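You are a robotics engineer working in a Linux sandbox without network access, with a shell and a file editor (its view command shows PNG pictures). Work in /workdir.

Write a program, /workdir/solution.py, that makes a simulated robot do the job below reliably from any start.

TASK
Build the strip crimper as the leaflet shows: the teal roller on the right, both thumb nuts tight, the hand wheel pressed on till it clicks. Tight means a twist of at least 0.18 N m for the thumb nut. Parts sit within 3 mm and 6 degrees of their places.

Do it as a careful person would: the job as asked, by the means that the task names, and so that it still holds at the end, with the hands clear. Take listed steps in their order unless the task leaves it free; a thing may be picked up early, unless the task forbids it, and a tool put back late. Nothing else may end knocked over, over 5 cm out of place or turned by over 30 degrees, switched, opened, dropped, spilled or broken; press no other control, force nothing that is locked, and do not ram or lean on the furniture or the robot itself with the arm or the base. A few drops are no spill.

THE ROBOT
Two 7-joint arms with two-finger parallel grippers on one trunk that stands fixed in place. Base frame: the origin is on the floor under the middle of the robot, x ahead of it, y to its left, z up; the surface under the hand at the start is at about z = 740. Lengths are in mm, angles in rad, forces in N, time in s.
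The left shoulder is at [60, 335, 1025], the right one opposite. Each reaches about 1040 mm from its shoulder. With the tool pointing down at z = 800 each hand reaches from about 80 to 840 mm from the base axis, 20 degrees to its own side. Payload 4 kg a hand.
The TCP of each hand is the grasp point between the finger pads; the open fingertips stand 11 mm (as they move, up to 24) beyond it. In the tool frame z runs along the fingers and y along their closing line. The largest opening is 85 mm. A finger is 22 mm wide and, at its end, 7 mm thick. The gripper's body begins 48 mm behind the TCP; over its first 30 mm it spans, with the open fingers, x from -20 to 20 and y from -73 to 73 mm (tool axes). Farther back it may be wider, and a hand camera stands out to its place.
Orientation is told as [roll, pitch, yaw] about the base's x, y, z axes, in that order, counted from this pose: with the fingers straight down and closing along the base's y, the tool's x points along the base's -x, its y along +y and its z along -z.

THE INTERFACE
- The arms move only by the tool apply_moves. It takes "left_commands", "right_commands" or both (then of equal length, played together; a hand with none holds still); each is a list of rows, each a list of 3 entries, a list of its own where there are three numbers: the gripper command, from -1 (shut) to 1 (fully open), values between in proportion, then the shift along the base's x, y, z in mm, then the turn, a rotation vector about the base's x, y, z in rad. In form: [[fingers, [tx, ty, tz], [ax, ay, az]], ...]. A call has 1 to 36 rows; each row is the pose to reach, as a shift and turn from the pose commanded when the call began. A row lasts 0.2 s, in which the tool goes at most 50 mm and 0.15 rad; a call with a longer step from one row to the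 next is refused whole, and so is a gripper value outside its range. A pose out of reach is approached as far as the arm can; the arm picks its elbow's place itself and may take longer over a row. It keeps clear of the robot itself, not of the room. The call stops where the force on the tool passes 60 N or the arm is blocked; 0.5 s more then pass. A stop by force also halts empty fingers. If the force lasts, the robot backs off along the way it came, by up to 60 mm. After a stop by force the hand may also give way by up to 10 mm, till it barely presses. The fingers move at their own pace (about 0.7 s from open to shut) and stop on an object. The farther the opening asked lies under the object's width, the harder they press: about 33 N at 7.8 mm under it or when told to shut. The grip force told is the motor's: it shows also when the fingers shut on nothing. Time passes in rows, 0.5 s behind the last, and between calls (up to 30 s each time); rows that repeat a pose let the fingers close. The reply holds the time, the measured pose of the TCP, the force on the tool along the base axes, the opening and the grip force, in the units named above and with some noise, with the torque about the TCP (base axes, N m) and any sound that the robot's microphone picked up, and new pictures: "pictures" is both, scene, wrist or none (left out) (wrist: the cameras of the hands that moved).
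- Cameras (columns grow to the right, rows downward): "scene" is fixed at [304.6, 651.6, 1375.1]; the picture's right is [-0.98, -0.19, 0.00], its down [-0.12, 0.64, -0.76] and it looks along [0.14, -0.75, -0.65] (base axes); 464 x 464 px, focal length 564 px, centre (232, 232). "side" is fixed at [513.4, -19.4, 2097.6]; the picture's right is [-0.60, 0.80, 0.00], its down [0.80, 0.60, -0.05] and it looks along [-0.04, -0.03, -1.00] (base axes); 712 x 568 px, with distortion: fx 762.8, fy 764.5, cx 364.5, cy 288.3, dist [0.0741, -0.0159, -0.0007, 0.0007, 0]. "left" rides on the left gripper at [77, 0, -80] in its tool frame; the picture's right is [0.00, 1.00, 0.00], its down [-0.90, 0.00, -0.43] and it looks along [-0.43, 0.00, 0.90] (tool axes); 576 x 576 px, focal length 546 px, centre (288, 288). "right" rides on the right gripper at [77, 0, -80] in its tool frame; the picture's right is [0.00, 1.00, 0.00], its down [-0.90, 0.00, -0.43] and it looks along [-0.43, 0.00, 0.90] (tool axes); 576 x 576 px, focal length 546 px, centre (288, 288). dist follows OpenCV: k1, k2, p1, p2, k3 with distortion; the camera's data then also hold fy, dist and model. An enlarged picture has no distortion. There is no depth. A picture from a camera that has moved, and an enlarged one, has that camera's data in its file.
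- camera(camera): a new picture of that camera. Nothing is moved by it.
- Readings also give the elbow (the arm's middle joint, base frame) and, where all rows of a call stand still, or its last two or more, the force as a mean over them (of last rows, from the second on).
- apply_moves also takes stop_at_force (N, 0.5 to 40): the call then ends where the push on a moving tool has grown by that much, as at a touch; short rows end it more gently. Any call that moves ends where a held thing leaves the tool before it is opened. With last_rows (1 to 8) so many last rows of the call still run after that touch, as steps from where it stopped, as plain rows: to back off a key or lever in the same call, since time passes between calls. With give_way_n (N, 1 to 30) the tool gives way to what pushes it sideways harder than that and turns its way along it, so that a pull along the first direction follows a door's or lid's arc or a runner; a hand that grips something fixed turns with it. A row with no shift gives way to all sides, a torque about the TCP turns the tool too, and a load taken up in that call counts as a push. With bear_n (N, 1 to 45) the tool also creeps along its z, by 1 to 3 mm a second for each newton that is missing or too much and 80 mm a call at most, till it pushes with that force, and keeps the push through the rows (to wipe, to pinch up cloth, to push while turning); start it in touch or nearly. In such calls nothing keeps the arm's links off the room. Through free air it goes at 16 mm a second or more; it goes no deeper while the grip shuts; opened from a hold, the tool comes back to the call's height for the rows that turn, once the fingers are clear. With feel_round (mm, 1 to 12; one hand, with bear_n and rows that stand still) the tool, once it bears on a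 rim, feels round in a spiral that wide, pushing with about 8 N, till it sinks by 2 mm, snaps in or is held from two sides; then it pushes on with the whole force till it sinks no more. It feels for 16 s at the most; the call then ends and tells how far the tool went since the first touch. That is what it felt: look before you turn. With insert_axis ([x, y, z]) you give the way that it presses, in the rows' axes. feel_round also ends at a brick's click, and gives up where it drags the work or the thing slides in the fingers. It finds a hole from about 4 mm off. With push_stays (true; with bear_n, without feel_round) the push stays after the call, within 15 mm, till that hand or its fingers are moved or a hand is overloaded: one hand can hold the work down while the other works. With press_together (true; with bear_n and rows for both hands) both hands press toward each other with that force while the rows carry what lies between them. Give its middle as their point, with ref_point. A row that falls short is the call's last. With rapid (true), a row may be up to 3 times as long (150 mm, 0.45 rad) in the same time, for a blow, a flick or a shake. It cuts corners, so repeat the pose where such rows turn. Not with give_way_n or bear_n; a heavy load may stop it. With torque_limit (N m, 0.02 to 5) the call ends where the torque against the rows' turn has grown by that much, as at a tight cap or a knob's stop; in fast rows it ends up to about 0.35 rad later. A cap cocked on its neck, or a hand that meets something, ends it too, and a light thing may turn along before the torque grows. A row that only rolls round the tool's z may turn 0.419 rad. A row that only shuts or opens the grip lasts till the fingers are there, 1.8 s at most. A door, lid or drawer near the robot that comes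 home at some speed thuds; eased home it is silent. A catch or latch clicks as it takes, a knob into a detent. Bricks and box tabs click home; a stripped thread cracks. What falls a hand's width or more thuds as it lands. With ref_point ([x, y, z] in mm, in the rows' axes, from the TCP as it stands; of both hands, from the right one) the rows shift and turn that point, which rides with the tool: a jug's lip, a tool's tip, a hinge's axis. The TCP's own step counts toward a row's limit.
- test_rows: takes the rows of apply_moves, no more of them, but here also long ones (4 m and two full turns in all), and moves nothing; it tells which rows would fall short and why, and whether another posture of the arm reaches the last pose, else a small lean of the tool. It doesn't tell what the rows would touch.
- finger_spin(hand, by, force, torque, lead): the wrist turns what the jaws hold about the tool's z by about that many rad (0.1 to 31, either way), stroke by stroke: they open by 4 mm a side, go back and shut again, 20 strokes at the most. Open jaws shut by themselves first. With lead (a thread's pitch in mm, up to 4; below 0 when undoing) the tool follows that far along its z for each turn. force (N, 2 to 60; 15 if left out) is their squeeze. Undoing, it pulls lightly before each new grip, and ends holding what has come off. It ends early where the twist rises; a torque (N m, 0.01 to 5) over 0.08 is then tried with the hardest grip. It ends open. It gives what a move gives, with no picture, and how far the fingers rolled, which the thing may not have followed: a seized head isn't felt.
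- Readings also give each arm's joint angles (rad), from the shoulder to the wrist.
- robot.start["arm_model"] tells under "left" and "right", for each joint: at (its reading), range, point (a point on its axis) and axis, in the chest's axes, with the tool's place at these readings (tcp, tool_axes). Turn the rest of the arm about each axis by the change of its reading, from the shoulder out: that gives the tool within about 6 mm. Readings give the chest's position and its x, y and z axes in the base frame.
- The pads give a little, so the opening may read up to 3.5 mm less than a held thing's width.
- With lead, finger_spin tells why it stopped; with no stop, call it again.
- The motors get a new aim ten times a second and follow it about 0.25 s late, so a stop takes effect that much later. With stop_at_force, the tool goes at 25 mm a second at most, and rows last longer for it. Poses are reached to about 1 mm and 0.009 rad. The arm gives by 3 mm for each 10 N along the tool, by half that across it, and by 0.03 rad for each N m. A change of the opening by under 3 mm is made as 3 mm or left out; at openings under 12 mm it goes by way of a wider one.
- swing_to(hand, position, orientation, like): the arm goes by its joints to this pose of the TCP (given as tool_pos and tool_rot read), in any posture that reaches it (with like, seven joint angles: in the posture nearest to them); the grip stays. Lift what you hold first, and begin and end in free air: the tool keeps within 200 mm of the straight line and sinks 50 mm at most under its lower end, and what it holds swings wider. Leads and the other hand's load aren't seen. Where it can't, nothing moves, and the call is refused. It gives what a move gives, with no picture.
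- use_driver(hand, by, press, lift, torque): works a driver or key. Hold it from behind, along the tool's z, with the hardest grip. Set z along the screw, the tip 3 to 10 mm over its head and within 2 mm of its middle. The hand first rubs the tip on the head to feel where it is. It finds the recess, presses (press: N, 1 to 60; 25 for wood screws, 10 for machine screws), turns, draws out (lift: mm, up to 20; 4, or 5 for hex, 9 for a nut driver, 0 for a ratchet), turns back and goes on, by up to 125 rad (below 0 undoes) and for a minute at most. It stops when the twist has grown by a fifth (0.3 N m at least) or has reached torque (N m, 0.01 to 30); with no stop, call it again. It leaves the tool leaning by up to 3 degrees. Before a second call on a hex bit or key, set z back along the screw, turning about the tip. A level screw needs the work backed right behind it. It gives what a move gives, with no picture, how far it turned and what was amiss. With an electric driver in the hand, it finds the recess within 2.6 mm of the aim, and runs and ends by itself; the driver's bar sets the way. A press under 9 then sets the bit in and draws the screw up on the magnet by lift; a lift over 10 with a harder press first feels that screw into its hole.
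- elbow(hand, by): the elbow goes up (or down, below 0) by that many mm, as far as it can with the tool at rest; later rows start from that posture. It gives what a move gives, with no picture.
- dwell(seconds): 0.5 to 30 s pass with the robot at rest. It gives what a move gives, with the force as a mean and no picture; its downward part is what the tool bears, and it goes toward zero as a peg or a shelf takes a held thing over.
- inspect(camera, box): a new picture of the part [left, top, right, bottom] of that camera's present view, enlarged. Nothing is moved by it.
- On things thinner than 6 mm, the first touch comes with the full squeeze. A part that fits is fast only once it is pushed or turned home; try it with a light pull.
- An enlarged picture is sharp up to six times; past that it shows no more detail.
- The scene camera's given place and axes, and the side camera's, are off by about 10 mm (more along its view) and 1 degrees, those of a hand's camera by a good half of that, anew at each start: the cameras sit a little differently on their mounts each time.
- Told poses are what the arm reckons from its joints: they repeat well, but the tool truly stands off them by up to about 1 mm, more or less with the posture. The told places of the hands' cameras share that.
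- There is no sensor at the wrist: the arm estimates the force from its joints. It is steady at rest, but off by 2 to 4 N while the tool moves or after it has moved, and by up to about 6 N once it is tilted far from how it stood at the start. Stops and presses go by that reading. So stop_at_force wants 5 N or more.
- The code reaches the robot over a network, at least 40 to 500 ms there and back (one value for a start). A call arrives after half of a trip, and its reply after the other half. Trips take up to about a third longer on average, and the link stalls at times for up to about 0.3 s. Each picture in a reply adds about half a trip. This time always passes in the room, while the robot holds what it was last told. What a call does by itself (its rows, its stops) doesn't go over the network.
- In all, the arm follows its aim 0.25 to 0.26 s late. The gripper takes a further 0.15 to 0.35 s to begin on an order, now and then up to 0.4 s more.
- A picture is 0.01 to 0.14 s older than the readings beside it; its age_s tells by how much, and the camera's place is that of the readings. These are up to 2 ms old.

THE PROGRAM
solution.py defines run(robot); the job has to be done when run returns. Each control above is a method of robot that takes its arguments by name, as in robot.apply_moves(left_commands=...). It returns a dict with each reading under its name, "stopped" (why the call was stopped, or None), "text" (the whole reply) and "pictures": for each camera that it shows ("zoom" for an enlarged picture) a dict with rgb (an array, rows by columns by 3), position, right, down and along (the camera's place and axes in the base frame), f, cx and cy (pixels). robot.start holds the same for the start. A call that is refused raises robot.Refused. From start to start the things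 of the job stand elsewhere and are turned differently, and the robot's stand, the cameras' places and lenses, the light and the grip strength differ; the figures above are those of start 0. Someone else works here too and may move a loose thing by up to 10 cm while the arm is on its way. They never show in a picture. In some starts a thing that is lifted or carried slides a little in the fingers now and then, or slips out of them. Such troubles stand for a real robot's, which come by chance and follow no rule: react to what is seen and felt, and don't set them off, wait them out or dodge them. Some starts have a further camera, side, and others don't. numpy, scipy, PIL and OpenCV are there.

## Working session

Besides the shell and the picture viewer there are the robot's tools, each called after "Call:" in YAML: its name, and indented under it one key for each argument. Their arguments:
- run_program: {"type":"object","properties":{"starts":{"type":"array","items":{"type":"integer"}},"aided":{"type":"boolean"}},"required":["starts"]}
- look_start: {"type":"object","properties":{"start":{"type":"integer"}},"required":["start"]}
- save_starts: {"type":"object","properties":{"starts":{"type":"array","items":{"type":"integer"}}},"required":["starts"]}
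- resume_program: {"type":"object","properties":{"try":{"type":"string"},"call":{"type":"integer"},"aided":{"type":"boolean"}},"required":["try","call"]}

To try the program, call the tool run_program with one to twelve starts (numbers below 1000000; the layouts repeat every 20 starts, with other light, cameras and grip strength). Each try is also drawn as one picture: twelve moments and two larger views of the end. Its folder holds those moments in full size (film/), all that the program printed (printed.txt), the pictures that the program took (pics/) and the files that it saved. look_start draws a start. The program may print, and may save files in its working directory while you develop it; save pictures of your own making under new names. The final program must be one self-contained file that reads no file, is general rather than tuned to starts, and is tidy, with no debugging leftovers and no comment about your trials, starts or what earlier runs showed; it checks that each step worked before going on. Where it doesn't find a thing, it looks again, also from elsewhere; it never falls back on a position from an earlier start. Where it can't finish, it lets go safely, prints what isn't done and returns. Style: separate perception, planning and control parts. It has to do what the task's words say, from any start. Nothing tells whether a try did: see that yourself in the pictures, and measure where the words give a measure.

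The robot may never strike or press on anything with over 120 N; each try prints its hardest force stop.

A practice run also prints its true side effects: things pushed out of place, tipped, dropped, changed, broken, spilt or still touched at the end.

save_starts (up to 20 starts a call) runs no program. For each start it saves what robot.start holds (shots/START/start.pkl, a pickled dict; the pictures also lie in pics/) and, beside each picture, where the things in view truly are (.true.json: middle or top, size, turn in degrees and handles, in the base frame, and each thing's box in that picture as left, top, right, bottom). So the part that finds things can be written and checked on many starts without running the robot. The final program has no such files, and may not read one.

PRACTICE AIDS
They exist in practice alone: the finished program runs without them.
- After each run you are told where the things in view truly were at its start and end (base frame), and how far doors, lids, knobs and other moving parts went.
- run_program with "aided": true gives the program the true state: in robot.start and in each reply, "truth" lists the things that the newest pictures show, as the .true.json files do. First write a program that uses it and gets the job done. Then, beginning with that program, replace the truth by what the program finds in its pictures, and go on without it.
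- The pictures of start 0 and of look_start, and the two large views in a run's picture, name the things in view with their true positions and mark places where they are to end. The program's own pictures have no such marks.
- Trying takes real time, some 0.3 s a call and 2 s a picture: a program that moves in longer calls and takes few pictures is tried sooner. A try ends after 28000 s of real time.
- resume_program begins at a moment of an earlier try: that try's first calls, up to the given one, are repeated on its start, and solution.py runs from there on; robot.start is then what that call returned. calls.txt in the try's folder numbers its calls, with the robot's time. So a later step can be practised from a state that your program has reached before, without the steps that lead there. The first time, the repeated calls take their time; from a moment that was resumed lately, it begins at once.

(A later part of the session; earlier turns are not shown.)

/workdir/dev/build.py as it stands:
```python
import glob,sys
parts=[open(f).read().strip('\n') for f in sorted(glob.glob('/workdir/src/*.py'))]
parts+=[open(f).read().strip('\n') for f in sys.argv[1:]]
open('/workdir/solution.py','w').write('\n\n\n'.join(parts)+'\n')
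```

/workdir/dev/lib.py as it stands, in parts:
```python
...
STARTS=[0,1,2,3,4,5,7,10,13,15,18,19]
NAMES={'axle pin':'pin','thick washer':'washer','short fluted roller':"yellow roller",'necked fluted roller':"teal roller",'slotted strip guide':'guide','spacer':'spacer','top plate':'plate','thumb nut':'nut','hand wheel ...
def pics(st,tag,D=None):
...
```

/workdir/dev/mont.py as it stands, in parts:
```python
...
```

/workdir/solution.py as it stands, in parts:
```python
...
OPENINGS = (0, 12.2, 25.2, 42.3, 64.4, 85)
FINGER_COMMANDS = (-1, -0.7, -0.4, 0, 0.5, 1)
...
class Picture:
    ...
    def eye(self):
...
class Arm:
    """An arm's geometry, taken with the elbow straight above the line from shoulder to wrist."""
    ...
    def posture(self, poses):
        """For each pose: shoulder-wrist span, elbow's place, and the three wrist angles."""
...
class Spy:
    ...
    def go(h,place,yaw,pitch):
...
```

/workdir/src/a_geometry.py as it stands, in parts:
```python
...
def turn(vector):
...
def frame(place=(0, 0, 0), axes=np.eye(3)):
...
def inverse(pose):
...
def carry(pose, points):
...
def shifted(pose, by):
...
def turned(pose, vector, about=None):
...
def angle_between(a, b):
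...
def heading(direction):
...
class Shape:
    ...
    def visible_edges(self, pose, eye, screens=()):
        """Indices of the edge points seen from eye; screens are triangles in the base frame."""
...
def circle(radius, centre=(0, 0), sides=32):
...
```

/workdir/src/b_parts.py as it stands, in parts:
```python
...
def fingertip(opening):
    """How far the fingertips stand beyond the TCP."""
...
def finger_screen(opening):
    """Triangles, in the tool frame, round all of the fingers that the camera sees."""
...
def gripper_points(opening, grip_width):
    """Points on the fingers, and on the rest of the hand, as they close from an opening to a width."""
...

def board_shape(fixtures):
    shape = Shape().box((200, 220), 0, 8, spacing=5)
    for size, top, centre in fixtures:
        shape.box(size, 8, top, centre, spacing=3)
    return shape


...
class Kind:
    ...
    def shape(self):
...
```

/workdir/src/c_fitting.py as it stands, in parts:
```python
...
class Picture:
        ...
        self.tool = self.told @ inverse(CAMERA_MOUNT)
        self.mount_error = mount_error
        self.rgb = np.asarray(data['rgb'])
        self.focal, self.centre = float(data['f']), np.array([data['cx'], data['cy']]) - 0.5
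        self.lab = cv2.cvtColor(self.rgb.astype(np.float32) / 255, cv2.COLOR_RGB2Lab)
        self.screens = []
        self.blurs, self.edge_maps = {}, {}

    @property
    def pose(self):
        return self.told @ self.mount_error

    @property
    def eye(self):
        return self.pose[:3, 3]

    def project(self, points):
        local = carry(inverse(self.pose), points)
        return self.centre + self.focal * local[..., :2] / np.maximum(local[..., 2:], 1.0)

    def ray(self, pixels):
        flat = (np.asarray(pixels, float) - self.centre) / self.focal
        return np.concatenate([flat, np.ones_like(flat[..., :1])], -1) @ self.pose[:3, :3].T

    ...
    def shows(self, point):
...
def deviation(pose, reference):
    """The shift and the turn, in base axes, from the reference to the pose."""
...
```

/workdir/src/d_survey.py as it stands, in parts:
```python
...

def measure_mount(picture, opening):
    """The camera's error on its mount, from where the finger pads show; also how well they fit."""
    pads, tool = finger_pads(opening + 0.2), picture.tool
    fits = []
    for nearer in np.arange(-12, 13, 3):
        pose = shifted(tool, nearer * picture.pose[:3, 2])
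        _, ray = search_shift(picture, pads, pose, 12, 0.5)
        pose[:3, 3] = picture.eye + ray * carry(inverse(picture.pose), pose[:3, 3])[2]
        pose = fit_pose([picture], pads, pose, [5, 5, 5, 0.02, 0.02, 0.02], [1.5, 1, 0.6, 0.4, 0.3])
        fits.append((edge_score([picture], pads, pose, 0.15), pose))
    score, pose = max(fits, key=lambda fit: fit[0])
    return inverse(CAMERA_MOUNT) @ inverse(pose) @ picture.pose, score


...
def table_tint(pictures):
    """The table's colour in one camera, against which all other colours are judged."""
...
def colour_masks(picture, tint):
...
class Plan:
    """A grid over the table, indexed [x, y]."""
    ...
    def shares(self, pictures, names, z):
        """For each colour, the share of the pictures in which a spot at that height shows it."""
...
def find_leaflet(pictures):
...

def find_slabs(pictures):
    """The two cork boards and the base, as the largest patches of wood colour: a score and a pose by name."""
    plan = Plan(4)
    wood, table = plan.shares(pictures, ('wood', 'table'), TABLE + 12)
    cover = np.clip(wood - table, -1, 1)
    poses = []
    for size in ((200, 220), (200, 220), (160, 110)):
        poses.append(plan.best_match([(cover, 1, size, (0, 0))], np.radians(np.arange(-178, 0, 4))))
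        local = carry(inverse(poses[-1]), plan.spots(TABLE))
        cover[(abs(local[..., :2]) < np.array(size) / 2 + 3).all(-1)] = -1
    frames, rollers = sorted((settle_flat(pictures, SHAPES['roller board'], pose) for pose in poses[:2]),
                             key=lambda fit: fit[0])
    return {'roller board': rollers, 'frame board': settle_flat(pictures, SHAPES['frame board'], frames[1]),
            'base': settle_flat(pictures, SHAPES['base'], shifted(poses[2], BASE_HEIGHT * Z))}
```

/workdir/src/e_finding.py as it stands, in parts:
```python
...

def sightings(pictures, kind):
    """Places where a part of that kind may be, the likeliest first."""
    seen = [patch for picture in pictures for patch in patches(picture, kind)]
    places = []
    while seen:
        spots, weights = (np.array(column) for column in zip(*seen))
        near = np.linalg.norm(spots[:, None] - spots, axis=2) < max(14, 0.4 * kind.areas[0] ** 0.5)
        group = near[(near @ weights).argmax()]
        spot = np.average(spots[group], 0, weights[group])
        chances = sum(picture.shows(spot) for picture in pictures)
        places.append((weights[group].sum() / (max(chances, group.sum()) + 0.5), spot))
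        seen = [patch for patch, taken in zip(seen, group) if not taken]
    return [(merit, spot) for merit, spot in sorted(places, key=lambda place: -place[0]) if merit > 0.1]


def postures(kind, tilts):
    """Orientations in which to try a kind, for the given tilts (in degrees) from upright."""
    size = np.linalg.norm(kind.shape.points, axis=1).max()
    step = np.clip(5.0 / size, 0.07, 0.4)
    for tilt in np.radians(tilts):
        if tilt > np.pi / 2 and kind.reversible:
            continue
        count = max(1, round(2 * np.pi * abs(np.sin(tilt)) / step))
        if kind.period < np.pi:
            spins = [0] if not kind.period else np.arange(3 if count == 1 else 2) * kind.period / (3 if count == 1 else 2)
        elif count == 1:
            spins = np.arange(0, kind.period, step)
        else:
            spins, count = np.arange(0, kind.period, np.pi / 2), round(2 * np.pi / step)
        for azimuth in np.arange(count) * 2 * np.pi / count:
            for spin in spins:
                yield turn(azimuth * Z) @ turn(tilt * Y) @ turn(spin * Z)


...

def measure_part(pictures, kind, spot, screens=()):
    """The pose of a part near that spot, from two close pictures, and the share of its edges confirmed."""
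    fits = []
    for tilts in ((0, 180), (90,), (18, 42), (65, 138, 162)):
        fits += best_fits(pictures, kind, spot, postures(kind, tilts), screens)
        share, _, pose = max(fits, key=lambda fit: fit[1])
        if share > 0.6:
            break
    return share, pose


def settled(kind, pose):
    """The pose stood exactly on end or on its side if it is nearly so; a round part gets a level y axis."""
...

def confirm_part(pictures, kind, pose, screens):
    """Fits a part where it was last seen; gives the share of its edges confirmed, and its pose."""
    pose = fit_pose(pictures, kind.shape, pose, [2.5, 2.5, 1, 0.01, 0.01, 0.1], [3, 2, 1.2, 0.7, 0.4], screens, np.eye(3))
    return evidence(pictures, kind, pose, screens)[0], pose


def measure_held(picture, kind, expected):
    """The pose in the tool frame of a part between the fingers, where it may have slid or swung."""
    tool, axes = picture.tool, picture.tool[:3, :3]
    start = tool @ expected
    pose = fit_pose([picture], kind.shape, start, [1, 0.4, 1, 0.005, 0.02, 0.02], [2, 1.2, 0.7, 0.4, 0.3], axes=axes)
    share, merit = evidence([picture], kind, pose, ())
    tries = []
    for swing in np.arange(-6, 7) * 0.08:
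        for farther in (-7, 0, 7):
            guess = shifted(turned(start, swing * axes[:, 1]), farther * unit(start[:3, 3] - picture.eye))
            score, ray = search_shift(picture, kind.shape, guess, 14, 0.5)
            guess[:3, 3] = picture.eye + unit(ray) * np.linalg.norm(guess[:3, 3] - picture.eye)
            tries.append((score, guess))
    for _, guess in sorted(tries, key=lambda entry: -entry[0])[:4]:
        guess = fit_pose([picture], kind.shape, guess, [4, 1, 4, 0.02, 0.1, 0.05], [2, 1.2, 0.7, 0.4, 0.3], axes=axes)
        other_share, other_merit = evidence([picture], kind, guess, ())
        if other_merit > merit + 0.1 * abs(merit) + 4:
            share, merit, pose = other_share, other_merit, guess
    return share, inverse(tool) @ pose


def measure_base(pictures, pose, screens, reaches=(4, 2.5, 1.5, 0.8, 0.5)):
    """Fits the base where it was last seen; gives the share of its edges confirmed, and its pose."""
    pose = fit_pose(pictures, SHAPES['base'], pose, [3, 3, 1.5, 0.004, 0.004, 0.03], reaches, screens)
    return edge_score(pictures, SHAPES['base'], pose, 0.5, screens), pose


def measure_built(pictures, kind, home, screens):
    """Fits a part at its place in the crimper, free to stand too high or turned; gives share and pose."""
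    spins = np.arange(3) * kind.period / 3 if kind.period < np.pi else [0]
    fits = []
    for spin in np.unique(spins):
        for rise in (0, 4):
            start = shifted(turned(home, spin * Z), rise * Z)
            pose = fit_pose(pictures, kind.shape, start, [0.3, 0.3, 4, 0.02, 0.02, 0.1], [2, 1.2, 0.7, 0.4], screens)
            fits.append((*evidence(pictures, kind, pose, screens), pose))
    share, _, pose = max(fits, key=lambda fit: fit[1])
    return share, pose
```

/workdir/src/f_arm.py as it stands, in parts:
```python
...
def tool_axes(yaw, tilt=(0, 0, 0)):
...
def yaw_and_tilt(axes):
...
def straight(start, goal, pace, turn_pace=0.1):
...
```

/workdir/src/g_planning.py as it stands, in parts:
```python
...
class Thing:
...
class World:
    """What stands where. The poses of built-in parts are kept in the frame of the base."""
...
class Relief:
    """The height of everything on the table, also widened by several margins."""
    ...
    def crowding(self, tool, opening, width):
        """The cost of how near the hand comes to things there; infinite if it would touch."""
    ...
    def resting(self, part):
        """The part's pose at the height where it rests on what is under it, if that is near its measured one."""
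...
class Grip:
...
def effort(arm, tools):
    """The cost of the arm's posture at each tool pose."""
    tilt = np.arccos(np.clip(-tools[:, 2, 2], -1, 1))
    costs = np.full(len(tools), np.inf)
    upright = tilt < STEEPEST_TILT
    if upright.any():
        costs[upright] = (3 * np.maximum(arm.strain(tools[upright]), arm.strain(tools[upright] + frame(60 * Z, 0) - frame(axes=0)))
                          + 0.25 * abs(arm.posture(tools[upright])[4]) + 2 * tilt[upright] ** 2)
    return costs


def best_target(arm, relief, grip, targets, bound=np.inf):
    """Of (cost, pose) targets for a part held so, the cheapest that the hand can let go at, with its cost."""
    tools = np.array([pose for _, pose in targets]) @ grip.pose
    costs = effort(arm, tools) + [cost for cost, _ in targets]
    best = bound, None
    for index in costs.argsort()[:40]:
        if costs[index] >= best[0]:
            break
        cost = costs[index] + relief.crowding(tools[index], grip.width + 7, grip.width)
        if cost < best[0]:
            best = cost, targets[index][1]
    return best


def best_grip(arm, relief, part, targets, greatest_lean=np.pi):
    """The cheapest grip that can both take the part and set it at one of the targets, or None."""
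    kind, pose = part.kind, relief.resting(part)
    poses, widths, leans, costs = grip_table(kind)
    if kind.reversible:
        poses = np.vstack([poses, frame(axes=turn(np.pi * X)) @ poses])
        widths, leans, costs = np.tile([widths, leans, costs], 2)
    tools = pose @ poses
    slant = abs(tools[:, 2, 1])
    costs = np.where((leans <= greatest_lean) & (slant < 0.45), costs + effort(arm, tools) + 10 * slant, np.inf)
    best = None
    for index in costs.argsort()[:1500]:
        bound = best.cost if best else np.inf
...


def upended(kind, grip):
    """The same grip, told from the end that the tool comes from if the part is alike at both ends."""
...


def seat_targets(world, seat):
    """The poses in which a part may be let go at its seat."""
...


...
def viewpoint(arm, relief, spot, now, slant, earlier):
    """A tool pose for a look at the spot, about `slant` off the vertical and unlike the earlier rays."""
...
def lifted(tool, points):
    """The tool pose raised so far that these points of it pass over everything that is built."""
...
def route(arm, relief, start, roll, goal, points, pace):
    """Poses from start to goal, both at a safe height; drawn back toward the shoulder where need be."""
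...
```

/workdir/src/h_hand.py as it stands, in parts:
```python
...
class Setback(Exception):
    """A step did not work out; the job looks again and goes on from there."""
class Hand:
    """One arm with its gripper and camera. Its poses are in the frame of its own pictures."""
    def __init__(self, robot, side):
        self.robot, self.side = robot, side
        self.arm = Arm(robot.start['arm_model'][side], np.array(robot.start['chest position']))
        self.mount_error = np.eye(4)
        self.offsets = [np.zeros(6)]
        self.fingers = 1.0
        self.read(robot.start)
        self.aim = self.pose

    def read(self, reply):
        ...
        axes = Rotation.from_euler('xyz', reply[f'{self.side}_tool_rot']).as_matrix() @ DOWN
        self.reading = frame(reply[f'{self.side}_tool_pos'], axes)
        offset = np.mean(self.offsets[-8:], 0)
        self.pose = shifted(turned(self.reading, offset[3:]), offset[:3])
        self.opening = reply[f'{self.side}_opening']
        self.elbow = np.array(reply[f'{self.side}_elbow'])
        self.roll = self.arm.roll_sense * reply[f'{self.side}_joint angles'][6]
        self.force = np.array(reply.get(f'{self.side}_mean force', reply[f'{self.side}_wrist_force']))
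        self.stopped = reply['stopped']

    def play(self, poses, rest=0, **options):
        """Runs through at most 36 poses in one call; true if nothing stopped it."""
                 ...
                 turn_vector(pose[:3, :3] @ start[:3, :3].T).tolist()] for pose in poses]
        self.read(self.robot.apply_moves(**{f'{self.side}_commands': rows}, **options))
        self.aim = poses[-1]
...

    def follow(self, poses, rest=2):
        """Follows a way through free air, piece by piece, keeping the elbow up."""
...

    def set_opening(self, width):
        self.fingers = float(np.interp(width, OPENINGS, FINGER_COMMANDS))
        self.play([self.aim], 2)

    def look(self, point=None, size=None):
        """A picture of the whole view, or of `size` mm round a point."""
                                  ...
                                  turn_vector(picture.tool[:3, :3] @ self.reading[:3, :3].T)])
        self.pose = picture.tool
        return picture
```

```bash
cd /workdir && python - <<'E'
p='src/h_hand.py'; s=open(p).read()
s=s.replace('''        self.fingers = 1.0
        self.read(robot.start)
''','''        self.fingers, self.held, self.width, self.tint = 1.0, None, None, None
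        self.read(robot.start)
''')
s=s.replace('''    def play(self, poses''','''    @property
    def points(self):
        """Points, in the tool frame, on the hand and on what it holds."""
        opening = 5 * np.ceil(self.opening / 5)
        load = [carry(self.held.pose, self.held.kind.shape.points[::5])] if self.held else []
        return np.vstack([*gripper_points(opening, opening - 5), *load])

    def play(self, poses''')
s=s.replace('''    def set_opening(self, width):
        self.fingers = float(np.interp(width, OPENINGS, FINGER_COMMANDS))
        self.play([self.aim], 2)
''','''    def allowing_for_lag(self, goal):
        """The aim that brings the tool to the goal if it stays as far off its aim as it is now."""
        shift, swing = deviation(self.aim, self.pose)
        return shifted(turned(goal, swing), np.clip(shift, -1.5, 1.5))

    def feel(self, goal, pace=1.0, force=6):
        """Goes straight toward the goal; true if it got there without a touch."""
        poses = straight(self.aim, goal, pace)
        for piece in np.array_split(poses, len(poses) // 34 + 1):
            if not self.play(piece, 1, stop_at_force=force):
                return False
        return True

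    def set_opening(self, width):
        self.fingers = float(np.interp(width, OPENINGS, FINGER_COMMANDS))
        self.play([self.aim], 2)

    def take(self, part, width):
        """Shuts the fingers on a part, given in the tool frame; true if they stop at its width."""
        self.set_opening(0)
        self.held, self.width = part, width
        return self.holds()

    def holds(self):
        if self.held and not -4.5 < self.opening - self.width < 2.5:
            self.held = None
        return self.held is not None

    def let_go(self):
        self.set_opening(self.width + 7)
        self.held = None
''')
s=s.replace('''        self.pose = picture.tool
        return picture''','''        self.pose = picture.tool
        picture.screens.append(carry(self.pose, finger_screen(self.opening)))
        return picture''')
open(p,'w').write(s)
E
cat > src/i_job.py <<'E'
# =============================================================================
# Control: the job
# =============================================================================

SURVEY_VIEWS = (((380, 50, 1090), 0, 0.3), ((520, 50, 1090), 0, 0), ((520, 220, 1090), 0.2, 0),
                ((380, 220, 1090), 0.2, 0.3), ((380, 370, 1090), 0.5, 0.3), ((520, 370, 1090), 0.5, 0))
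PARKED = (380, 380, 1060), 0.6, 0
SEARCH_ORDER = ('teal roller', 'plate', 'guide', 'wheel', 'yellow roller', 'nut', 'washer', 'spacer', 'pin')
SURE = 0.38
NUT_TORQUE = 0.3


class Job:
    def __init__(self, robot):
        self.robot, self.world = robot, World()
        self.hands = [Hand(robot, side) for side in ('left', 'right')]
        self.working = min(self.hands, key=lambda hand: abs(hand.pose[1, 3]))
        self.relief = Relief(self.world)

    # ------------------------------------------------------------- getting about

    def rise(self, hand):
        goal = lifted(hand.aim, hand.points)
        if goal[2, 3] > hand.aim[2, 3] + 1:
            hand.follow(straight(hand.aim, goal, 8 if hand.held else 15), 1)

    def travel(self, hand, goal):
        """Goes at a safe height to the goal, or to the place above it, with the other hand out of the way."""
        if hand is not self.working:
            self.park(self.working)
            self.working = hand
        self.rise(hand)
        points = hand.points
        hand.follow(route(hand.arm, self.relief, hand.aim, hand.roll, lifted(goal, points), points, 25 if hand.held else 38))

    def go_to_station(self, hand, place, yaw, pitch):
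        outward = hand.arm.outward
        self.travel(hand, frame(np.array(place) * (1, outward, 1), tool_axes(outward * yaw, pitch * Y)))

    def park(self, hand):
        self.working = hand
        self.go_to_station(hand, *PARKED)

    # ------------------------------------------------------------- looking round

    def calibrate(self, hand):
        for opening in (60, 45, 70, 30):
            hand.set_opening(opening)
            error, score = measure_mount(hand.look(carry(hand.pose, (0, 0, 4)), opening + 35), hand.opening)
            if score > 0.65:
                hand.mount_error[:] = error
                return
            self.go_to_station(hand, (330 + 2 * opening, 380, 1060), 0.6, 0)
        raise Setback(f'the {hand.side} camera does not show the fingers clearly')

    def survey(self, variation):
        """Looks over the whole table and brings the world up to date."""
        pictures, offset = [], np.array([[0, 0, 0], [-25, 45, -30], [-25, -45, -30]])[variation % 3]
        for hand in sorted(self.hands, key=lambda hand: hand is not self.working):
            if not hand.held:
                hand.set_opening(85)
            own = []
            for place, yaw, pitch in SURVEY_VIEWS:
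                self.go_to_station(hand, place + offset, yaw, pitch)
                own.append(hand.look())
                own[-1].screens += hand.load_screens()
            hand.tint = table_tint(own)
            for picture in own:
                picture.tint = hand.tint
            pictures += own
        self.map_table(pictures)
        self.take_stock(pictures)

    def map_table(self, pictures):
        for picture in pictures:
            picture.masks = colour_masks(picture, picture.tint)
        found = {'leaflet': find_leaflet(pictures)}
        for picture in pictures:
            picture.screens.append(Thing('leaflet', found['leaflet'][1]).triangles)
            picture.masks = colour_masks(picture, picture.tint)
        found.update(find_slabs(pictures))
        for name, (score, pose) in found.items():
            if score < 0.3:
                raise Setback(f'the {name} was not found')
        self.world.fixtures = {name: pose for name, (_, pose) in found.items()}
        self.world.bare_table = find_bare_table(pictures)
        self.relief = Relief(self.world)

    def take_stock(self, pictures):
        """Finds and measures every part that is still to be built in."""
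        world, former = self.world, self.world.loose
        world.loose = []
        wanted = [seat.kind.name for seat in STEPS if seat.label not in world.built]
        for hand in self.hands:
            if hand.held:
                wanted.remove(hand.held.name)
        for name in SEARCH_ORDER:
            spots = [spot for _, spot in sightings(pictures, KINDS[name])]
            if name == 'pin':
                spots = [*carry(world.fixtures['roller board'], HOLDER_PLACES), *spots]
            missing = wanted.count(name)
            for spot in spots[:missing + 6]:
                if missing and spot[0] < world.fixtures['leaflet'][0, 3] + 120 and all(
                        np.linalg.norm((part.place - spot)[:2]) > 11 for part in world.parts()):
                    known = [part for part in former if part.name == name and np.linalg.norm((part.place - spot)[:2]) < 7]
                    part = known[0] if known else self.examine(KINDS[name], spot)
                    if part:
                        world.loose.append(part)
                        missing -= 1
        self.relief = Relief(world)

    def examine(self, kind, spot):
        """Measures a part near that spot from two sides; None if there is none."""
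        hand = self.hands[int(spot[1] < -30)]
        if hand.held:
            hand = self.hands[int(spot[1] >= -30)]
        if hand.opening < 80:
            self.rise(hand)
            hand.set_opening(85)
        pictures, rays = [], []
        for slant in (0.33, 0.65):
            pose, ray = viewpoint(hand.arm, self.relief, spot, hand.aim, slant, rays)
            if pose is None:
                return None
            self.travel(hand, pose)
            pictures.append(hand.look(spot, view_size(kind)))
            rays.append(ray)
        share, pose = measure_part(pictures, kind, spot, self.world.screens(spot, 15))
        return Thing(kind.name, settled(kind, pose)) if share > SURE else None

    # ------------------------------------------------------------- handling parts

    def pick(self, hand, part, grip):
        kind, pictures = part.kind, []
        pose, screens = Relief(self.world, part).resting(part), self.world.screens(part.place, 40, part)
        goal = pose @ grip.pose
        standoff = (carry(inverse(goal) @ pose, kind.shape.points)[:, 2].min() - fingertip(grip.opening) - 8) * goal[:3, 2]
        self.travel(hand, shifted(goal, standoff + 45 * Z))
        hand.set_opening(grip.opening)
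        for nearer in (False, True):
            if nearer and not hand.feel(shifted(pose @ grip.pose, standoff), 5, 10):
                raise Setback(f'something is in the way of the {kind.name}')
            pictures.append(hand.look(pose[:3, 3], view_size(kind) * 0.8))
            share, seen = confirm_part(pictures, kind, pose, screens)
            if share < SURE or np.linalg.norm(seen[:3, 3] - part.place) > 6:
                self.world.loose.remove(part)
                raise Setback(f'the {kind.name} is no longer where it was')
            pose = seen
        goal = hand.allowing_for_lag(pose @ grip.pose)
        if not hand.feel(goal, 2):
            hand.play([shifted(hand.aim, 1.0 * Z)], 1)
        self.world.loose.remove(part)
        self.relief = Relief(self.world)
        if np.linalg.norm((hand.pose - goal)[:3, 3]) > 4:
            raise Setback(f'the fingers met something beside the {kind.name}')
        held = inverse(upended(kind, Grip(inverse(pose) @ hand.pose, grip.width, 0, 0)).pose)
        held[1, 3] = 0
        if not hand.take(Thing(kind.name, held), grip.width):
            raise Setback(f'the fingers missed the {kind.name}')
        self.rise(hand)
        self.check_hold(hand)

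    def check_hold(self, hand):
        """Measures how the part sits between the fingers; gives the picture."""
        name = hand.held.name
        if not hand.holds():
            raise Setback(f'the {name} slipped out of the fingers')
        picture = hand.look(carry(hand.pose, hand.held.place), view_size(hand.held.kind) * 0.8)
        share, pose = measure_held(picture, hand.held.kind, hand.held.pose)
        if share > SURE:
            hand.held.pose = pose
        return picture

    def set_down(self, hand, target):
        """Sets the held part on a free spot of the table, and measures it there."""
        kind = hand.held.kind
        self.travel(hand, target @ inverse(hand.held.pose))
        self.check_hold(hand)
        goal = target @ inverse(hand.held.pose)
        if not hand.feel(shifted(goal, 6 * Z), 4, 8):
            raise Setback(f'the spot for the {kind.name} is not free')
        hand.feel(hand.allowing_for_lag(shifted(goal, -3 * Z)), 0.6, 5)
        hand.let_go()
        part = self.examine(kind, target[:3, 3])
        if not part:
            raise Setback(f'the {kind.name} is not where it was set down')
        self.world.loose.append(part)
        self.relief = Relief(self.world)

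    def table_targets(self, part, near, relief):
        """Places for a part that cannot be built in as it lies or is held: upright, or else on its side."""
        targets = table_targets(self.world, relief, part.kind, near, np.eye(3))
        return targets + [(cost + 15, pose) for cost, pose in
                          table_targets(self.world, relief, part.kind, near, turn(np.pi / 2 * Y))]

    def fetch(self, seat):
        """Picks up a part for the seat, or stands one up so that it can be picked up next time."""
        parts = [part for part in self.world.loose if part.kind is seat.kind]
        if not parts:
            raise Setback(f'no {seat.kind.name} was found')
        reliefs = {part: Relief(self.world, part) for part in parts}
        for direct in (True, False):
            plans = []
            for part, relief in reliefs.items():
                targets = seat_targets(self.world, seat) if direct else self.table_targets(part, part.place, relief)
                for hand in self.hands:
                    grip = best_grip(hand.arm, relief, part, targets, seat.kind.lean if direct else np.pi)
                    if grip:
                        plans.append((grip.cost + 0.5 * (hand is not self.working), hand, part, grip, targets))
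            if plans:
                _, hand, part, grip, targets = min(plans, key=lambda plan: plan[0])
                self.pick(hand, part, grip)
                return
        raise Setback(f'the {seat.kind.name} cannot be gripped where it lies')

    # ------------------------------------------------------------- building

    def target_for(self, hand, targets):
        return best_target(hand.arm, self.relief, Grip(inverse(hand.held.pose), hand.width, 0, 0), targets)[1]

    def build_in(self, seat):
        for _ in range(4):
            if not self.working.held:
                self.fetch(seat)
            hand = self.working
            fit = angle_between(hand.held.pose[:3, 2], -Z) < seat.kind.lean + 0.1
            target = self.target_for(hand, seat_targets(self.world, seat)) if fit else None
            if target is not None:
                return self.mount(hand, seat, heading((inverse(self.world.base) @ target)[:, 0]))
            target = self.target_for(hand, self.table_targets(hand.held, hand.pose[:3, 3] * (1, 1, 0) + TABLE * Z, self.relief))
            if target is None:
                raise Setback(f'there is no place to set the {seat.kind.name} down')
            self.set_down(hand, target)
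        raise Setback(f'no good grip on the {seat.kind.name} was found')

    def locate_base(self, hand, pictures, **options):
        screens = [Thing(part.name, self.world.base @ part.pose).triangles for part in self.world.built.values()]
        share, pose = measure_base(pictures, self.world.base, screens, **options)
        if share < 0.35:
            raise Setback('the base is no longer where it was')
        self.world.fixtures['base'] = pose

    def home(self, seat, spin):
        """The part's pose at its seat: upright, and straight under the point where it enters."""
        base = self.world.base
        mouth = carry(base, (seat.x, seat.y, seat.mouth))
        return frame(mouth + (seat.pose()[2, 3] - seat.mouth) * Z, turn((heading(base[:, 0]) + spin) * Z))

    def mount(self, hand, seat, spin):
        depth = seat.mouth - seat.floor

        def tool_at(rise):
            return shifted(self.home(seat, spin) @ inverse(hand.held.pose), rise * Z)

        def rise_left():
            return (hand.pose - tool_at(0))[2, 3]

        self.travel(hand, tool_at(depth + 10))
        self.check_hold(hand)
        pictures = [hand.look()]
        pictures[0].screens += hand.load_screens()
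        self.locate_base(hand, pictures)
        for attempt in range(3):
            hand.feel(tool_at(depth + 7), 4, 10)
            hand.play([hand.aim], 1)
            close = [self.check_hold(hand), hand.look()]
            for picture in close:
                picture.screens += hand.load_screens()
            self.locate_base(hand, pictures + close, reaches=(1.5, 0.8, 0.5, 0.3))
            hand.play(straight(hand.aim, hand.allowing_for_lag(tool_at(depth + 2.5)), 1.5), 2)
            hand.feel(hand.allowing_for_lag(tool_at(-3)))
            if seat.kind.name == 'nut':
                self.screw_on(hand, seat)
                break
            if seat.kind.name == 'wheel':
                self.press_on(hand, seat)
                break
            if rise_left() > seat.slack + 1.5:
                hand.play([hand.aim], 2, bear_n=10, feel_round=2.5, insert_axis=[0, 0, -1])
                hand.aim = hand.pose
                hand.feel(shifted(hand.aim, -(rise_left() + 3) * Z))
            if rise_left() < seat.slack + 1.5:
                break
            hand.follow(straight(hand.aim, shifted(hand.aim, (depth + 12 - rise_left()) * Z), 3))
        else:
            raise Setback(f'the {seat.label} does not go home')
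        hand.let_go()
        self.rise(hand)
        self.verify(hand, seat, spin)

    def screw_on(self, hand, seat):
        for _ in range(6):
            hand.read(self.robot.finger_spin(hand=hand.side, by=31, force=15, torque=NUT_TORQUE, lead=1.0))
            hand.aim = hand.pose
            if hand.stopped:
                break

    def press_on(self, hand, seat):
        hand.play([hand.aim], 8, bear_n=30)
        hand.aim = hand.pose

    def verify(self, hand, seat, spin):
        """Checks in a picture that the part sits at its place, and notes how it is turned."""
        hand.set_opening(max(hand.opening, 60))
        home = self.home(seat, spin)
        pictures = [hand.look(home[:3, 3], max(100, view_size(seat.kind)))]
        share, pose = measure_built(pictures, seat.kind, home, self.world.screens(home[:3, 3], 40))
        spin = heading((inverse(self.world.base) @ pose)[:, 0]) if seat.kind.period == TOOTH_PITCH else spin
        self.world.built[seat.label] = Thing(seat.kind.name, seat.pose(spin))
        self.relief = Relief(self.world)

    # ------------------------------------------------------------- the whole

    def prepare(self):
        first = self.working
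        self.park(next(hand for hand in self.hands if hand is not first))
        for hand in (self.working, first):
            self.park(hand)
            self.calibrate(hand)
        self.survey(0)

    def recover(self, attempt):
        hand = self.working
        if not hand.holds():
            hand.set_opening(min(85, max(hand.opening + 7, 20)))
        self.rise(hand)
        self.survey(attempt)

    def build(self, seats):
        for seat in seats:
            for attempt in range(4):
                try:
                    if attempt:
                        self.recover(attempt)
                    self.build_in(seat)
                    break
                except Setback as setback:
                    print(f'{seat.label}: {setback}')
            else:
                return


def run(robot):
    job = Job(robot)
    job.prepare()
    job.build(STEPS)
    job.park(job.working)
E
python - <<'E'
p='/workdir/src/h_hand.py'; s=open(p).read()
s=s.replace('''    def play(self, poses''','''    def load_screens(self):
        return [carry(self.pose, self.held.triangles)] if self.held else []

    def play(self, poses''')
open(p,'w').write(s)
p='/workdir/src/d_survey.py'; s=open(p).read()
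s+='''

def find_bare_table(pictures):
    """Spots, 10 mm apart, where the table's own top shows."""
    plan = Plan(10)
    bare = (plan.shares(pictures, ('table',), TABLE)[0] > 0.6).astype(np.uint8)
    return plan.spots(TABLE)[cv2.morphologyEx(bare, cv2.MORPH_OPEN, np.ones((5, 5), np.uint8)) > 0][:, :2]
'''
open(p,'w').write(s)
p='/workdir/src/e_finding.py'; s=open(p).read()
s=s.replace('''def postures(kind, tilts):''','''def view_size(kind):
    """The width, in mm, of an enlarged picture that suits a kind."""
    return max(90, 2.7 * np.linalg.norm(kind.shape.points, axis=1).max())


def postures(kind, tilts):''')
open(p,'w').write(s)
E
cat > dev/x_log.py <<'E'
import pickle as _pk, time as _time, traceback as _tb, os as _os
np.set_printoptions(precision=2,suppress=True,linewidth=220)
_LOG=open('log.txt','w'); _S=dict(calls=0,n=0,t=0,truth={},job=None)
def L(*a):
    print('[%d %.0fs]'%(_S['calls'],_S['t']),*a,file=_LOG,flush=True)
class Spy:
    def __init__(s,robot): s.robot=robot; s.start=robot.start; s.Refused=robot.Refused
    def __getattr__(s,n):
        def f(**k):
            r=getattr(s.robot,n)(**k); _S['calls']+=1; _S['t']=r.get('t',_S['t'])
            extra=[l for l in r['text'].split('\n') if not l.startswith(('t:','left_','right_','chest','left joints','right joints','picture','stopped','stops so'))and l.strip() and '.png' not in l]
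            opts={a:b for a,b in k.items() if not a.endswith('commands')}
            if n not in('camera','inspect') and (r.get('stopped') or extra or n=='finger_spin' or 'bear_n' in k):
                h=k.get('hand') or ('left' if 'left_commands' in k else 'right')
                L('   ',n,opts,'|',(r.get('stopped')or'')[:(70 if 'as much as was asked' in (r.get('stopped')or'') else 400)],'|',extra,'F',r.get(h+'_wrist_force'),'T',r.get(h+'_torque'),'P',r.get(h+'_tool_pos'),'w',r.get(h+'_opening'))
            return r
        return f
def _draw(pic,shape,pose,screens=()):
    im=pic.rgb[:,:,::-1].copy()
    idx=shape.visible_edges(pose,pic.eye,[*pic.screens,*screens])
    for u in pic.project(carry(pose,shape.points[idx])):
        if abs(u).max()<1e4: cv2.circle(im,tuple(int(round(v*16)) for v in u),14,(255,0,255),-1,cv2.LINE_AA,4)
    return im
def _save(tag,pics,shape,pose,screens,data):
    _S['n']+=1; name='d%03d_%s'%(_S['n'],tag.replace(' ','-'))
    cv2.imwrite(name+'.jpg',np.hstack([_draw(p,shape,pose,screens) for p in pics]),[cv2.IMWRITE_JPEG_QUALITY,88])
    _pk.dump(dict(pics=[dict(jpg=cv2.imencode('.jpg',p.rgb,[cv2.IMWRITE_JPEG_QUALITY,96])[1],told=p.told,f=p.focal,c=p.centre+.5,fix=p.mount_error.copy(),screens=[s.astype(np.float32) for s in p.screens],tint=getattr(p,'tint',None)) for p in pics],pose=pose,screens=[s.astype(np.float32) for s in screens],**data),open(name+'.pkl','wb'))
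    return name[:4]
def _wrap(name,after):
    f=globals()[name]
    def g(*a,**k):
        t=_time.process_time(); r=f(*a,**k); after(r,_time.process_time()-t,*a,**k); return r
    globals()[name]=g
def _tilt(p): return round(np.degrees(angle_between(p[:3,2],Z)),1)
_wrap('measure_part',lambda r,t,pics,kind,spot,screens=():L(_save('part_'+kind.name,pics,kind.shape,r[1],screens,dict(kind=kind.name,start=spot)),'part',kind.name,'%.2f'%r[0],r[1][:3,3],'tilt',_tilt(r[1]),'%.0fs'%t))
_wrap('confirm_part',lambda r,t,pics,kind,pose,screens:L(_save('confirm_'+kind.name,pics,kind.shape,r[1],screens,dict(kind=kind.name,start=pose)),'confirm',kind.name,'%.2f'%r[0],deviation(r[1],pose).ravel()*[1,1,1,57,57,57]))
_wrap('measure_held',lambda r,t,pic,kind,exp:L(_save('held_'+kind.name,[pic],kind.shape,pic.tool@r[1],(),dict(kind=kind.name,start=exp)),'held',kind.name,'%.2f'%r[0],r[1][:3,3],'d',deviation(r[1],exp).ravel()*[1,1,1,57,57,57],'%.0fs'%t))
_wrap('measure_base',lambda r,t,pics,pose,screens,**k:L(_save('base',pics,SHAPES['base'],r[1],screens,dict(start=pose)),'base','%.2f'%r[0],r[1][:3,3],'d',deviation(r[1],pose).ravel()*[1,1,1,57,57,57]))
_wrap('measure_built',lambda r,t,pics,kind,home,screens:L(_save('built_'+kind.name,pics,kind.shape,r[1],screens,dict(kind=kind.name,start=home)),'built',kind.name,'%.2f'%r[0],'d',deviation(r[1],home).ravel()*[1,1,1,57,57,57]))
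_wrap('measure_mount',lambda r,t,*a:L('mount %.2f'%r[1]))
_wrap('find_slabs',lambda r,t,*a:L('slabs',[(n,round(v[0],2),v[1][:2,3].round().tolist(),round(np.degrees(heading(v[1][:,0])))) for n,v in r.items()]))
def _method(cls,name,before=None,after=None):
    f=getattr(cls,name)
    def g(*a,**k):
        if before: before(*a,**k)
        r=f(*a,**k)
        if after: after(r,*a,**k)
        return r
    setattr(cls,name,g)
def _state(job,seat):
    L('=====',seat.label)
    w=job.world
    _pk.dump(dict(fixtures=w.fixtures,loose=[(p.name,p.pose) for p in w.loose],built={k:(p.name,p.pose) for k,p in w.built.items()},bare=w.bare_table,start={k:v for k,v in job.robot.start.items() if k in('arm_model','pictures')},
      working=job.working.side,hands=[dict(mount_error=h.mount_error,offsets=h.offsets,fingers=h.fingers,tint=h.tint,aim=h.aim,width=h.width,held=h.held and (h.held.name,h.held.pose),reply={k:v for k,v in h.reply.items() if k not in('pictures','truth')}) for h in job.hands]),open('state_%d.pkl'%_S['calls'],'wb'))
_method(Job,'build_in',_state)
_method(Job,'pick',lambda j,h,p,g:L('pick',h.side,p.name,p.place,'cost %.1f open %.0f'%(g.cost,g.opening),'yaw,tilt',(lambda y,t:(round(y,2),t))(*yaw_and_tilt((p.pose@g.pose)[:3,:3]))))
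_method(Job,'set_down',lambda j,h,t:L('set_down',t[:3,3],_tilt(t)))
_method(Job,'recover',lambda j,*a:L('RECOVER'))
_method(Hand,'take',after=lambda r,h,p,w:L('take',r,h.opening,w))
def _mount(j,h,seat,spin): _S['m']=(j,seat,spin)
_method(Job,'mount',_mount)
def _where(h):
    if _S.get('m') and h.held and h.held.kind is _S['m'][1].kind:
        j,seat,spin=_S['m']; d=deviation(h.pose@h.held.pose,j.home(seat,spin)).ravel()*[1,1,1,57,57,57]
        return d if np.hypot(*d[:2])<10 else None
_method(Hand,'feel',after=lambda r,h,*a,**k:_where(h) is not None and L('feel',r,'off home',_where(h),'F',h.force))
_print=print
def print(*a,**k):
    _print(*a,**k)
    if 'file' not in k: L('PRINT',*a)
_run=run
def run(robot):
    try:
        if not globals().get('RESUME'): return _run(Spy(robot))
        st=_pk.load(open(RESUME,'rb')); spy=Spy(robot); _S['calls']=int(RESUME.split('_')[-1][:-4])
        spy.start={**st['hands'][0]['reply'],**st['hands'][1]['reply'],**st['start']}
        job=Job(spy); w=job.world; w.fixtures=st['fixtures']; w.loose=[Thing(*p) for p in st['loose']]; w.built={k:Thing(*p) for k,p in st['built'].items()}; w.bare_table=st['bare']
        for h,d in zip(job.hands,st['hands']):
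            h.__dict__.update(d); h.held=d['held'] and Thing(*d['held']); h.read(d['reply'])
            if h.side==st['working']: job.working=h
        job.relief=Relief(w); resumed(job)
    except Exception:
        print(_tb.format_exc()[-900:])
def resumed(job):
    job.build([s for s in STEPS if s.label not in job.world.built]); job.park(job.working)
E
cat > dev/t7.py <<'E'
from lib import *
import time
LAY=pickle.load(open('layout.pkl','rb'))
for st in STARTS:
    D=load(st); W=World(); W.fixtures={k:v for k,v in LAY[st].items() if k!='tint'}
    P=pics(st,'survey',D)
    for p in P: p.masks=colour_masks(p,LAY[st]['tint'][p.h])
    W.bare_table=find_bare_table(P)
    arms=[Arm(D['model'][s],np.array([0,0,1025])) for s in('left','right')]
    seen=set()
    for t in D['truth']:
        n=NAMES.get(t['name'])
        if n in KINDS and not any(q.name==n and np.linalg.norm(q.place-t['centre'])<5 for q in W.loose):
            R=turn(np.radians(t['yaw'])*Z)@turn(np.radians(t['tilt'])*X)
            th=Thing(n,settled(KINDS[n],frame(t['centre'],R)))
            th.pose[2,3]+=0
            W.loose.append(th)
    out=[]
    for seat in STEPS:
        t0=time.time(); best=[]
        for direct in(1,0):
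          for part in [p for p in W.loose if p.kind is seat.kind]:
            rel=Relief(W,part)
            T=seat_targets(W,seat) if direct else table_targets(W,rel,part.kind,part.place,np.eye(3))
            for i,a in enumerate(arms):
                g=best_grip(a,rel,part,T,seat.kind.lean if direct else np.pi)
                if g: best.append((g.cost,i,part,g))
          if best: break
        if best:
            c,i,part,g=min(best,key=lambda b:b[0]); W.loose.remove(part)
            out.append('%s%s %s%.1f t%.1f %.0fs'%('' if direct else '*',seat.kind.name[:4],'LR'[i],c,angle_between((part.pose@g.pose)[:3,2],-Z),time.time()-t0))
        else: out.append('!!'+seat.label)
        W.built[seat.label]=Thing(seat.kind.name,seat.pose())
    print(st,W.bare_table.min(0),W.bare_table.max(0),' | '.join(out),flush=True)
E
cd dev && timeout 560 python t7.py
```

```text
0 [ 250. -640.] [990. 590.] pin L0.0 t0.0 2s | pin L0.1 t0.0 1s | wash L1.9 t0.0 2s | wash L2.0 t0.0 1s | yell L4.4 t0.1 1s | teal R1.0 t0.0 1s | guid L4.5 t0.1 1s | *guid L11.8 t0.6 1s | spac R2.8 t0.0 7s | spac R3.5 t0.0 6s | plat R0.6 t0.0 1s | nut L0.5 t0.0 1s | *nut R6.2 t0.3 2s | whee R2.0 t0.0 1s
1 [ 210. -590.] [990. 640.] pin L0.2 t0.0 1s | pin L0.2 t0.0 0s | wash L2.7 t0.0 2s | wash L2.1 t0.0 1s | yell L0.3 t0.0 0s | teal R1.9 t0.0 0s | guid L3.5 t0.0 1s | guid L9.0 t0.0 1s | spac R2.7 t0.0 4s | spac L4.1 t0.0 2s | plat R0.8 t0.0 1s | nut L0.2 t0.0 0s | nut L0.3 t0.0 0s | whee R5.2 t0.0 0s
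2 [ 250. -700.] [990. 490.] pin L0.0 t0.0 0s | pin L0.1 t0.0 0s | wash L1.8 t0.0 1s | wash L1.9 t0.0 1s | yell L0.7 t0.0 0s | teal R1.2 t0.0 0s | guid R3.7 t0.0 2s | guid L5.1 t0.0 1s | spac R3.9 t0.0 5s | spac R4.7 t0.0 3s | plat R0.9 t0.0 0s | nut L1.4 t0.0 0s | nut R2.9 t0.0 0s | *whee R6.9 t0.3 2s
3 [ 260. -690.] [990. 540.] pin L0.1 t0.0 1s | pin L0.1 t0.0 0s | wash R1.7 t0.0 1s | wash R1.9 t0.0 1s | yell L2.0 t0.0 1s | teal R0.9 t0.0 0s | guid L3.0 t0.0 1s | guid L5.0 t0.1 0s | spac R3.6 t0.0 1s | *spac R11.3 t0.6 1s | plat R0.7 t0.0 0s | nut L0.2 t0.0 0s | *nut R6.1 t0.3 1s | whee R1.6 t0.0 0s
4 [ 250. -590.] [990. 640.] pin L0.0 t0.0 1s | pin L0.1 t0.0 0s | wash L2.1 t0.0 1s | wash L1.7 t0.0 0s | yell L2.8 t0.3 0s | teal L1.0 t0.0 0s | guid L4.5 t0.0 1s | guid L4.7 t0.0 0s | spac R2.8 t0.0 4s | spac R3.4 t0.0 2s | plat R0.6 t0.0 0s | nut L1.4 t0.0 1s | nut R7.1 t0.7 0s | whee R1.8 t0.0 0s
5 [ 200. -700.] [990. 490.] pin L0.1 t0.0 1s | pin L0.4 t0.0 0s | wash L1.7 t0.0 1s | wash L2.0 t0.0 1s | yell L2.9 t0.3 0s | teal L1.4 t0.0 1s | guid R3.1 t0.0 1s | guid R4.7 t0.0 1s | spac R5.1 t0.0 8s | spac R5.8 t0.3 3s | plat R1.5 t0.0 0s | nut L2.2 t0.0 0s | *nut R5.3 t0.4 1s | whee R3.0 t0.0 0s
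7 [ 350. -640.] [990. 590.] pin L0.0 t0.0 1s | pin L0.0 t0.0 1s | wash L1.9 t0.0 1s | wash L3.4 t0.0 1s | yell L1.0 t0.3 0s | teal L0.8 t0.0 1s | guid R3.0 t0.0 1s | guid L3.3 t0.0 0s | spac R2.9 t0.0 5s | spac R3.0 t0.0 3s | plat R0.7 t0.0 0s | nut L2.1 t0.0 1s | nut R7.0 t0.7 0s | whee R0.5 t0.0 0s
10 [ 310. -690.] [990. 540.] pin L0.0 t0.0 1s | pin L0.0 t0.0 1s | wash L2.1 t0.0 1s | wash L1.7 t0.0 1s | yell L3.6 t0.0 0s | teal L0.9 t0.0 0s | guid L3.8 t0.0 1s | guid L5.3 t0.3 1s | spac R3.0 t0.0 7s | spac L3.7 t0.0 6s | plat R0.6 t0.0 0s | *nut R6.3 t0.3 4s | *nut R8.4 t0.6 2s | whee R0.9 t0.0 0s
13 [ 300. -690.] [990. 540.] pin L0.0 t0.0 1s | pin L0.1 t0.0 1s | wash L2.8 t0.0 1s | wash L1.8 t0.0 1s | yell L1.1 t0.0 0s | teal R0.9 t0.0 0s | guid L3.5 t0.0 1s | *guid R11.3 t0.6 1s | spac R3.0 t0.0 4s | spac R5.1 t0.0 3s | plat R0.6 t0.0 0s | nut R1.3 t0.0 0s | nut R5.6 t0.7 0s | whee R0.8 t0.0 0s
15 [ 250. -690.] [990. 540.] pin L0.0 t0.0 1s | pin L0.1 t0.0 1s | wash L2.0 t0.0 1s | wash L2.0 t0.0 1s | yell L1.3 t0.0 0s | teal R0.8 t0.0 0s | guid L4.2 t0.0 1s | *guid L11.3 t0.6 0s | spac R3.6 t0.0 3s | spac R4.0 t0.0 1s | plat R0.6 t0.0 0s | nut L3.1 t0.0 0s | *nut R5.4 t0.3 1s | *whee R6.0 t0.3 2s
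18 [ 250. -640.] [990. 590.] pin L0.0 t0.0 1s | pin L0.0 t0.0 1s | wash L1.9 t0.0 1s | wash L2.0 t0.0 1s | yell L0.3 t0.0 0s | teal L1.6 t0.0 0s | guid L4.6 t0.1 1s | guid L5.2 t0.3 0s | spac L3.4 t0.0 7s | spac R3.7 t0.0 8s | plat R0.7 t0.0 1s | nut L0.3 t0.0 0s | nut R5.8 t0.7 0s | whee R2.1 t0.0 0s
19 [ 200. -590.] [990. 640.] pin L0.2 t0.0 1s | pin L0.2 t0.0 1s | wash L2.4 t0.0 1s | wash L2.0 t0.0 1s | yell L3.9 t0.3 0s | teal R2.1 t0.0 1s | guid L4.6 t0.3 1s | guid L8.0 t0.4 0s | spac L3.0 t0.0 8s | spac L4.0 t0.0 4s | plat R0.9 t0.0 1s | nut L0.5 t0.0 0s | *nut R5.2 t0.4 1s | whee R5.3 t0.0 1s
```

```bash
cd /workdir && python - <<'E'
p='src/g_planning.py'; s=open(p).read()
a=s.index("    best = None\n    for index in costs.argsort()[:1500]"); b=s.index("def upended")
s=s[:a]+'''    best, placing = None, {}
    for index in costs.argsort()[:1500]:
        bound = best.cost if best else np.inf
        if costs[index] >= bound:
            break
        tool, width = tools[index], widths[index]
        style = (*poses[index, 2].round(2), width, index if kind.period > np.pi else 0)
        if costs[index] + placing.get(style, 0) >= bound:
            continue
        room, opening = min((extra + max(relief.crowding(shifted(tool, -back * tool[:3, 2]), width + spare, width)
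                                         for back in (0, 20)), width + spare) for spare, extra in ((13, 0), (7, 1)))
        if costs[index] + room < bound:
            if style not in placing:
                placing[style] = best_target(arm, relief, upended(kind, poses[index]), width, targets)[0]
            if costs[index] + room + placing[style] < bound:
                best = Grip(poses[index], width, opening, costs[index] + room + placing[style])
    return best


'''+s[b:]
a=s.index("def upended"); b=s.index("def seat_targets")
s=s[:a]+'''def upended(kind, tool):
    """A tool pose in the part's frame, told from the nearer end if the part is alike at both ends."""
    return frame(axes=turn(np.pi * X)) @ tool if kind.reversible and tool[2, 2] > 0 else tool


'''+s[b:]
s=s.replace('''def best_target(arm, relief, grip, targets, bound=np.inf):
    """Of (cost, pose) targets for a part held so, the cheapest that the hand can let go at, with its cost."""
    tools = np.array([pose for _, pose in targets]) @ grip.pose
''','''def best_target(arm, relief, hold, width, targets):
    """Of (cost, pose) targets, the cheapest at which a tool at `hold` in the part's frame can let go."""
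    tools = np.array([pose for _, pose in targets]).reshape(-1, 4, 4) @ hold
''').replace("    best = bound, None\n","    best = np.inf, None\n").replace("grip.width + 7, grip.width)","width + 7, width)")
s=s.replace('''        costs[upright] = (3 * np.maximum(arm.strain(tools[upright]), arm.strain(tools[upright] + frame(60 * Z, 0) - frame(axes=0)))
                          + 0.25 * abs(arm.posture(tools[upright])[4]) + 2 * tilt[upright] ** 2)
''','''        tools, tilt = tools[upright], tilt[upright]
        strain = np.maximum(arm.strain(tools), arm.strain(frame(60 * Z) @ tools))
        costs[upright] = 3 * strain + 0.25 * abs(arm.posture(tools)[4]) + 2 * tilt ** 2
''')
open(p,'w').write(s)
p='src/i_job.py'; s=open(p).read()
s=s.replace("inverse(upended(kind, Grip(inverse(pose) @ hand.pose, grip.width, 0, 0)).pose)","inverse(upended(kind, inverse(pose) @ hand.pose))")
s=s.replace("Grip(inverse(hand.held.pose), hand.width, 0, 0), targets)","inverse(hand.held.pose), hand.width, targets)")
open(p,'w').write(s)
E
cd dev; sed -i 's/^for st in STARTS:/for st in STARTS[:1]:/' t7.py; python t7.py; cd ..; python dev/build.py dev/x_log.py; python -c "import ast;ast.parse(open('solution.py').read())"
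```

```text
0 [ 250. -640.] [990. 590.] pin L0.0 t0.0 2s | pin L0.1 t0.0 1s | wash L1.9 t0.0 1s | wash L2.0 t0.0 0s | yell L4.4 t0.1 1s | teal R1.0 t0.0 1s | guid L4.5 t0.1 1s | *guid L11.8 t0.6 1s | spac R2.8 t0.0 2s | spac R3.5 t0.0 2s | plat R0.6 t0.0 0s | nut L0.5 t0.0 1s | *nut R6.2 t0.3 1s | whee R2.0 t0.0 1s
```

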